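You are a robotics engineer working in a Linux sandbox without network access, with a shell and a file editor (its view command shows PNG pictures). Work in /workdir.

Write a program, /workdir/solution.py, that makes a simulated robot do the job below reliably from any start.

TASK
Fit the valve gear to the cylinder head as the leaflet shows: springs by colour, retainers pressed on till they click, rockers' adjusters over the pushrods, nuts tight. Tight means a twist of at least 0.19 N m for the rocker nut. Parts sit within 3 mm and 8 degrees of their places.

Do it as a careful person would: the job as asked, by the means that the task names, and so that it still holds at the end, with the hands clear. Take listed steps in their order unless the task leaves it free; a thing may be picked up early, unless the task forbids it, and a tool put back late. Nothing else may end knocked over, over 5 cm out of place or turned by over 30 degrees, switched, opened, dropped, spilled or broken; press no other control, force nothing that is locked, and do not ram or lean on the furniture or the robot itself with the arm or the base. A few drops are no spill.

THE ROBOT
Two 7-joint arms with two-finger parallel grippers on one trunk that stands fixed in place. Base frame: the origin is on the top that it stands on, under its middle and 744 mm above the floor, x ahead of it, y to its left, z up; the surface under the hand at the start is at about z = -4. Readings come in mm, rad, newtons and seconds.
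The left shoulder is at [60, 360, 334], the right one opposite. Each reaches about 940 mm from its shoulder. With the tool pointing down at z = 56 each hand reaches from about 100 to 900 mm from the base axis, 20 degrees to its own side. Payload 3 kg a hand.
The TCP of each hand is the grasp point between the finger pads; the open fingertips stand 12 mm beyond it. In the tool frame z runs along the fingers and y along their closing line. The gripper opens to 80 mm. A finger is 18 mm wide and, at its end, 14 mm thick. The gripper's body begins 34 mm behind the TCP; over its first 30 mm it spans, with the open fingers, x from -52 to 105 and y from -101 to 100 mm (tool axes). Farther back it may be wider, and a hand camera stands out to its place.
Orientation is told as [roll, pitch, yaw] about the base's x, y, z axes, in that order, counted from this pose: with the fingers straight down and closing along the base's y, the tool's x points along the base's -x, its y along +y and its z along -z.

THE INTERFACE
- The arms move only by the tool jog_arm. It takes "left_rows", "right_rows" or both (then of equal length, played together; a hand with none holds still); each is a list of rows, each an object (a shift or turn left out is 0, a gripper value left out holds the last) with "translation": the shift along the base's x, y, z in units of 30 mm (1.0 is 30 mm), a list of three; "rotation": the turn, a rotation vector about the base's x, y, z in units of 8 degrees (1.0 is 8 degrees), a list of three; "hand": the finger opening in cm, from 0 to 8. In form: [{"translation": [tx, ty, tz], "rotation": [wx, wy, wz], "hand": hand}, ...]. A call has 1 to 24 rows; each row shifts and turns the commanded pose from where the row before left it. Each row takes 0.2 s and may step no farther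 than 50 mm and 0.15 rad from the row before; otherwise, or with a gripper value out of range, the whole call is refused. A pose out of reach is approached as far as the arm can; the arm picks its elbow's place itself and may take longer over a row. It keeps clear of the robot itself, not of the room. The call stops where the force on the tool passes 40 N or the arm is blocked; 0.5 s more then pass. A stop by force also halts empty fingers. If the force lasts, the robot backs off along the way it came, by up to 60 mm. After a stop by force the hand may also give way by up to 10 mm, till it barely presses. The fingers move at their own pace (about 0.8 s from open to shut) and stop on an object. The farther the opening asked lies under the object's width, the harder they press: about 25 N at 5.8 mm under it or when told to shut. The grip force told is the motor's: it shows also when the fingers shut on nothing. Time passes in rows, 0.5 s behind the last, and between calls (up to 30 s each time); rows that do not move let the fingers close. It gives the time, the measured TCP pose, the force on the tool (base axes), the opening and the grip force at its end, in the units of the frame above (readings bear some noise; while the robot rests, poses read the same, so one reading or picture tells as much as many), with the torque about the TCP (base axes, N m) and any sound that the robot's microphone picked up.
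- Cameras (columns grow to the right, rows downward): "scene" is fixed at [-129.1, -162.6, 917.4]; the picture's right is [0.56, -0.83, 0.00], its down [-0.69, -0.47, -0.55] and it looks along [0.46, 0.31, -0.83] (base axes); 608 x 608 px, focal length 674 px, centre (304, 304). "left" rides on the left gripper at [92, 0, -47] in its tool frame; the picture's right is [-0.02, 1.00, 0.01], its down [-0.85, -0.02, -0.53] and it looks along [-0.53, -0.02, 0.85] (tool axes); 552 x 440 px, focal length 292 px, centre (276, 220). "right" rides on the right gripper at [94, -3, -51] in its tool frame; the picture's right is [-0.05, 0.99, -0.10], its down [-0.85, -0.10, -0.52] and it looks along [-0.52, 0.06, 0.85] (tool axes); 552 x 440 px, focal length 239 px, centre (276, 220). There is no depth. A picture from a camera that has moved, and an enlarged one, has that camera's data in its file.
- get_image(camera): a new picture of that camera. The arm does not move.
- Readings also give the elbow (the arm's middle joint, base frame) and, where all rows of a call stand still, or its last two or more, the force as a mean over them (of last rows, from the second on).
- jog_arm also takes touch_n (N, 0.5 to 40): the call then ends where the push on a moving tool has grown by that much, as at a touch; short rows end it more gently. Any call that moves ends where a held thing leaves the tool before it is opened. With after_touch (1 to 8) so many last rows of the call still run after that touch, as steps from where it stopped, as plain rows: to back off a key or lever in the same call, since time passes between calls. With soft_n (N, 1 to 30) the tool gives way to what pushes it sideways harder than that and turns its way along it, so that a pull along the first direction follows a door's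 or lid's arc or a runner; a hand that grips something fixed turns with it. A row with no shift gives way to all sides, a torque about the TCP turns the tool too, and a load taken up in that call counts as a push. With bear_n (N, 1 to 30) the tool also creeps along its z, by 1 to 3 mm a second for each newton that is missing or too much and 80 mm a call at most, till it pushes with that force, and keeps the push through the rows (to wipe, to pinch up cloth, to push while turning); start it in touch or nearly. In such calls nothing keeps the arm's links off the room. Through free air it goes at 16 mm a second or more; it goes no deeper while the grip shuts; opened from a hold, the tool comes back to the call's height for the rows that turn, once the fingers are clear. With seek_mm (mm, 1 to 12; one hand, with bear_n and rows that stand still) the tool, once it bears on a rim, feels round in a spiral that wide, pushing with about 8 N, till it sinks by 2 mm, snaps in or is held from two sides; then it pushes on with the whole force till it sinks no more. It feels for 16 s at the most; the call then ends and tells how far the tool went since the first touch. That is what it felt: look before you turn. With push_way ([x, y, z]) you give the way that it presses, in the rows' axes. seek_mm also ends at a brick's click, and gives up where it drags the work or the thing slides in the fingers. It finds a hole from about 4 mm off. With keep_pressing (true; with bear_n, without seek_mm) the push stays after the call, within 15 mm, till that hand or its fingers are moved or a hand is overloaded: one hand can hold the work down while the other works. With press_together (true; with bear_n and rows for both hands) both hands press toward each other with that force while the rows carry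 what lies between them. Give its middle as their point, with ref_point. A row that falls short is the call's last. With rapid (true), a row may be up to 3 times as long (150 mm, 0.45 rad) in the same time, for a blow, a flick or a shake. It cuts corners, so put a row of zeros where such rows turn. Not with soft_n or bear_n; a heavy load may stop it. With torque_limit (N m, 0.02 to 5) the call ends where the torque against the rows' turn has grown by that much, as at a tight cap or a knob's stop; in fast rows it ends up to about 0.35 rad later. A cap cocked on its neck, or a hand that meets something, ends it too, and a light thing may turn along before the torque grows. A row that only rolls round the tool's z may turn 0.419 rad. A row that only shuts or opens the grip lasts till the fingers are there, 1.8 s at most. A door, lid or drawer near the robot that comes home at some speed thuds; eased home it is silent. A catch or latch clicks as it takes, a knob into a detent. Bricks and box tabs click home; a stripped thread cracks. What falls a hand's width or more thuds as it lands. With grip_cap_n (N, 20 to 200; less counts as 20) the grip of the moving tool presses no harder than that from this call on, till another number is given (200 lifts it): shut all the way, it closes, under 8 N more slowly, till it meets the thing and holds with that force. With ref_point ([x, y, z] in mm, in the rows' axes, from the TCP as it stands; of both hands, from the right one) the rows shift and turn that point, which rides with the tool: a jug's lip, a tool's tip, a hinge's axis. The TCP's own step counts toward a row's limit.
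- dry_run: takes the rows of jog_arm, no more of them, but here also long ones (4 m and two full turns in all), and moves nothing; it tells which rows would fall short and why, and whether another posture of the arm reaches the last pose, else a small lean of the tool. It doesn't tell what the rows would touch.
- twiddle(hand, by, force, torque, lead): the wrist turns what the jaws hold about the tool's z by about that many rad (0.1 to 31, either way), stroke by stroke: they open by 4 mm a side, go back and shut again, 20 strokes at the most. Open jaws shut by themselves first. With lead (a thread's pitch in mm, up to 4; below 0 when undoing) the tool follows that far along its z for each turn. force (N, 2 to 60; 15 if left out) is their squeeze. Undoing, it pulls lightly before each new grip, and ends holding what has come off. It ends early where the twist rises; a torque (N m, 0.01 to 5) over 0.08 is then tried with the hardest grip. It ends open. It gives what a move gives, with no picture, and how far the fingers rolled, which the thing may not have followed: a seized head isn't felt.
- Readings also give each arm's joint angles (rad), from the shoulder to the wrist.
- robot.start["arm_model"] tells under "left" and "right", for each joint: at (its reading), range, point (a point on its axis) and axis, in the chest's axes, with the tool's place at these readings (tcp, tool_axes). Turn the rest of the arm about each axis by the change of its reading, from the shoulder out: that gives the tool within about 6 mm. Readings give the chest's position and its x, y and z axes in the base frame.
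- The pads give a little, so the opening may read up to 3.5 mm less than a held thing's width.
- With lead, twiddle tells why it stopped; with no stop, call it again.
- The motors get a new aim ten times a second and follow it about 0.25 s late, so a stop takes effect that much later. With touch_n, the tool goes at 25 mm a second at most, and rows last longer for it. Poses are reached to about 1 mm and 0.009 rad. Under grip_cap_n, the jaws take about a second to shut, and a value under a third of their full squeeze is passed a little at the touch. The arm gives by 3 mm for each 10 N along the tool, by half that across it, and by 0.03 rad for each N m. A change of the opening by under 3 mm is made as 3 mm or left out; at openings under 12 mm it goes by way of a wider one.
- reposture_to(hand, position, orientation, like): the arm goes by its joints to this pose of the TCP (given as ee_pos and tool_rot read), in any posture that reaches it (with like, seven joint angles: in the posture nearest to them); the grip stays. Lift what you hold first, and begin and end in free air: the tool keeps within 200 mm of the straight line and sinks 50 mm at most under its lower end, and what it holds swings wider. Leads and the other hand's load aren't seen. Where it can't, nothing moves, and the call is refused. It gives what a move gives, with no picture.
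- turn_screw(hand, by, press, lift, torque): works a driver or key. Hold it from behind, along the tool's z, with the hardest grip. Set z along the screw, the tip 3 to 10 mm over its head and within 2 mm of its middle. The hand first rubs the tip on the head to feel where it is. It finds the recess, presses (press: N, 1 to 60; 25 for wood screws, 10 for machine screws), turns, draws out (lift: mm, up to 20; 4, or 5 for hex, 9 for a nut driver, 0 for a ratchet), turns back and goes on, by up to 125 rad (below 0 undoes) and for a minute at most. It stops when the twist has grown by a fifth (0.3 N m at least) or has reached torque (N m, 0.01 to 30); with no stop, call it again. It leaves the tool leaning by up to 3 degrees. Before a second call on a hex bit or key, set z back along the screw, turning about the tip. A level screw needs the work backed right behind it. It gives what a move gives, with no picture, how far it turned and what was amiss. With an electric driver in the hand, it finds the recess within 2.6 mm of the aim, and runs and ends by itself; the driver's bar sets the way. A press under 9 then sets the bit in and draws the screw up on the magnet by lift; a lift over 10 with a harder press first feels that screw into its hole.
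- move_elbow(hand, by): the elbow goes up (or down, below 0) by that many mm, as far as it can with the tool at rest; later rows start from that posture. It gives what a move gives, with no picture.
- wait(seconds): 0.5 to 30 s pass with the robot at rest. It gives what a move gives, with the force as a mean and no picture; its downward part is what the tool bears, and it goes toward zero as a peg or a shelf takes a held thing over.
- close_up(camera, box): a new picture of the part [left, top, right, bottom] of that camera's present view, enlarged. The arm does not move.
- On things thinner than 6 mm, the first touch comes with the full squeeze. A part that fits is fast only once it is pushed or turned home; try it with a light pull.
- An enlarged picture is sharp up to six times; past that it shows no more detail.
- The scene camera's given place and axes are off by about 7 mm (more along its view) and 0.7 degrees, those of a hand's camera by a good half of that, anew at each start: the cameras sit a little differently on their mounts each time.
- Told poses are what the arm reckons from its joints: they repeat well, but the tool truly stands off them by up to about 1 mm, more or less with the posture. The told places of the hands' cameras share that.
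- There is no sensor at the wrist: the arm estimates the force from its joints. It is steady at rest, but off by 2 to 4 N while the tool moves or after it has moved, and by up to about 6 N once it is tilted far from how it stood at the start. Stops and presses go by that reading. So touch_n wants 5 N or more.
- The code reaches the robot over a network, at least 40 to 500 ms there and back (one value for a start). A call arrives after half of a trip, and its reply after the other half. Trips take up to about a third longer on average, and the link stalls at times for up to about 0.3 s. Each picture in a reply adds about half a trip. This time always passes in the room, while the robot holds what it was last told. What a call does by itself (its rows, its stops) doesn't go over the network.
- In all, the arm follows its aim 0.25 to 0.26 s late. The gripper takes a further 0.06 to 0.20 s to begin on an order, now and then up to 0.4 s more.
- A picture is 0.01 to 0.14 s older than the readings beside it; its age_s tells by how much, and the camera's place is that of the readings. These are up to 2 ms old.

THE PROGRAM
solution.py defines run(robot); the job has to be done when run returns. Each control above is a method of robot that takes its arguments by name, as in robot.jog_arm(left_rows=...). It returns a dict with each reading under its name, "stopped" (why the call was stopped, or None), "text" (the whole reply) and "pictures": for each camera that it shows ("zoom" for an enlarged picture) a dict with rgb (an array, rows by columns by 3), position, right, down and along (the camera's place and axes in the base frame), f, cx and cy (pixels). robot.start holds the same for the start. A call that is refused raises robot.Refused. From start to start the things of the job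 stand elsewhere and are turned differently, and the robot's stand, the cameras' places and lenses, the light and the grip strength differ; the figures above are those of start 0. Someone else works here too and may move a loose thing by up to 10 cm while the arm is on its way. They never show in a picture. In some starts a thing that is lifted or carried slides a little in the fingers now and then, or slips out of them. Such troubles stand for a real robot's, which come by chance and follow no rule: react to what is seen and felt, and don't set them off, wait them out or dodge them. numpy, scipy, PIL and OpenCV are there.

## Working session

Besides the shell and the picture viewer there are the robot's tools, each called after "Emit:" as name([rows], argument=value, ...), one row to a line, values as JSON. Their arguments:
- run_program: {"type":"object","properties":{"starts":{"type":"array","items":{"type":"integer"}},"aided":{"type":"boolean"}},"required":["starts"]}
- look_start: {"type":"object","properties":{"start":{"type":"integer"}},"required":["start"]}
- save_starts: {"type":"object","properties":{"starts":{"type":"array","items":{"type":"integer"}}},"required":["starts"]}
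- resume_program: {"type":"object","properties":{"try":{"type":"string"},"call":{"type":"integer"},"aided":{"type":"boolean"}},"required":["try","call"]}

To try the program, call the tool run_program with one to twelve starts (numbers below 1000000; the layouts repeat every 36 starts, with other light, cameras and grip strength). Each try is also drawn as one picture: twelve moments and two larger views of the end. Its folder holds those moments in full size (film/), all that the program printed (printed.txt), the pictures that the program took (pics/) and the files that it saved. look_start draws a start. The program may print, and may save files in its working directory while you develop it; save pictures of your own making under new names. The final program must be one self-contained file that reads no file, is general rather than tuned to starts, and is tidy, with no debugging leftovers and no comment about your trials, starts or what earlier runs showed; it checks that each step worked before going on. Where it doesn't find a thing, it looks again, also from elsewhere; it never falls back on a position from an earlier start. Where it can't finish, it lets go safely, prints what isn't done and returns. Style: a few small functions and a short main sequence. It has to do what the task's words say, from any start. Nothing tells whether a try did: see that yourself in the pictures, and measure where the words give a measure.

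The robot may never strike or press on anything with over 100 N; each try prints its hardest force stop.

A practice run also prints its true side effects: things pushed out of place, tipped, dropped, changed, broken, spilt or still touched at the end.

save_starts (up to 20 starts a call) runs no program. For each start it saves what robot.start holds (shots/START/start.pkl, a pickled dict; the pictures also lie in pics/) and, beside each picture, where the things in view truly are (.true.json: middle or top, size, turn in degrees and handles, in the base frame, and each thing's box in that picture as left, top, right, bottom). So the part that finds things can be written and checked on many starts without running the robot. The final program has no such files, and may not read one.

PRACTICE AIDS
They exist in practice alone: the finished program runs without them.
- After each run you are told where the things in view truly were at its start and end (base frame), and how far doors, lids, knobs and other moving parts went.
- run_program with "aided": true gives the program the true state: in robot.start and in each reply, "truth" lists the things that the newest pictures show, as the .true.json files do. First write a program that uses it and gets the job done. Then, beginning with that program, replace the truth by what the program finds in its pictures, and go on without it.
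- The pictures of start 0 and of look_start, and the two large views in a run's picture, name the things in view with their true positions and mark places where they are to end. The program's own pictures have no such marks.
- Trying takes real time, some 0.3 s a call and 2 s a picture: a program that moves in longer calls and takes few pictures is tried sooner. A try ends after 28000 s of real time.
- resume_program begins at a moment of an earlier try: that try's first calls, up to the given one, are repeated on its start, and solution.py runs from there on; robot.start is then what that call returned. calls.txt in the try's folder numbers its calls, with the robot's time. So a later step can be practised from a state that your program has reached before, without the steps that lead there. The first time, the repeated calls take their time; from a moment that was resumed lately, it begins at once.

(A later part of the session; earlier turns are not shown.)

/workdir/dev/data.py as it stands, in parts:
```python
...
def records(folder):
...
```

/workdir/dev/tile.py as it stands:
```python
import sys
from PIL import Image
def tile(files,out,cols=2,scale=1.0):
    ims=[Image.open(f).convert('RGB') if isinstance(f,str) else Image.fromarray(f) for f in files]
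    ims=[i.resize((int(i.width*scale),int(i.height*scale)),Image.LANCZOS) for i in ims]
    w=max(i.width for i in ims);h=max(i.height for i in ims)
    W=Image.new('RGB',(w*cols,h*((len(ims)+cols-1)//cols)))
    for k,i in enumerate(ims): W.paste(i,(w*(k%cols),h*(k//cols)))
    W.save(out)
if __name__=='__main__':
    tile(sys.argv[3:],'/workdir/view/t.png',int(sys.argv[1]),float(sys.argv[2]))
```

```bash
cd /workdir && cat > dev/q.py <<'E'
from data import *
for f in ('016','017','018','019','020','021'):
    for n,name,k,o in records(f+'_start0'):
        t=o.get('text','')
        if 'heard' in t or 'left the tool' in t: print(f,n,{a:b for a,b in o.items() if not a.startswith(('left_','right_','chest','pict','text','truth'))},o['left_finger_gap'])
R=records('024_start37'); m=R[0][3]['arm_model']['left']; print(m)
E
python3 dev/q.py; cat dev/p0.py | head -30; ls runs/*/stock.pkl
```

```text
016 8 {'stopped': 'stopped in row 4 (left hand): the held thing left the tool; the commanded pose is now the measured one', 'time_s': 16.4, "left joints allow a turn about the tool's z of": [3.665, -2.793], 'stopped in row 4 (left hand)': 'the held thing left the tool; the commanded pose is now the measured one'} 0.0
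018 9 {'stopped': None, 'time_s': 85.4, "left joints allow a turn about the tool's z of": [3.491, -2.094], 'heard': 'snap'} 8.0
{'at': [-0.00646, -0.35709, 0.08587, 2.34677, 0.03281, 1.14965, 0.06056], 'range': [[-2.86234, 2.86234], [-1.72788, 1.72788], [-2.86234, 2.86234], [0.10472, 3.03687], [-2.86234, 2.86234], [-0.57596, 3.12414], [-3.64774, 2.07694]], 'point': [[60.0, 360.0, 0.0], [60.0, 360.0, 0.0], [-50.4, 359.3, 296.1], [26.6, 352.7, 324.8], [410.0, 326.7, 243.5], [410.0, 326.7, 243.5], [498.0, 321.4, 136.7]], 'axis': [[0.0, 0.0, -1.0], [-0.0064, 1.0, 0.0], [0.3495, 0.0023, -0.9369], [0.0739, 0.9968, 0.03], [-0.9114, 0.0553, 0.4078], [0.0606, 0.9982, 0.0001], [-0.0012, 0.0, 1.0]], 'slides': [False, False, False, False, False, False, False], 'tcp': [498.1, 321.4, 36.7], 'tool_axes': [[-1.0, 0.0, -0.0012], [0.0, 1.0, 0.0], [0.0012, 0.0, -1.0]]}
from data import *
load_src(globals(),'d')
cal=pickle.load(open('/workdir/dev/cal.pkl','rb'))
HEAD=Shape(head_solids(),4)
NAMES={'red valve spring':'red spring','blue valve spring':'blue spring','spring retainer':'retainer','rocker nut':'nut','pushrod':'pushrod','rocker arm':'rocker'}
def view(k,n):
    p=raw(k,n); h='left' if 'left' in n else 'right'
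    v=View(p,hand_pose(p['read'],h),p['read'][h+'_finger_gap']); v.side=h; v.name=n
    Hf,s,C,W=cal[k][h]; v.pose=v.pose@C; v.screens.append((HEAD,Hf)); v.rgb=v.rgb*(140/W).astype(np.float32)
    return v
def setup(k):
    Hf,s,_,_=cal[k]['left']
    return [view(k,f'S{h}{i}') for h in ('left','right') for i in range(4)],{kind:Shape([s*c for c in S],1.5) for kind,S in SOLIDS.items()},Hf[2,3]-46*s,s
runs/015_start2/stock.pkl
runs/015_start5/stock.pkl
runs/015_start7/stock.pkl
runs/024_start37/stock.pkl
runs/024_start38/stock.pkl
runs/024_start39/stock.pkl
runs/024_start43/stock.pkl
```

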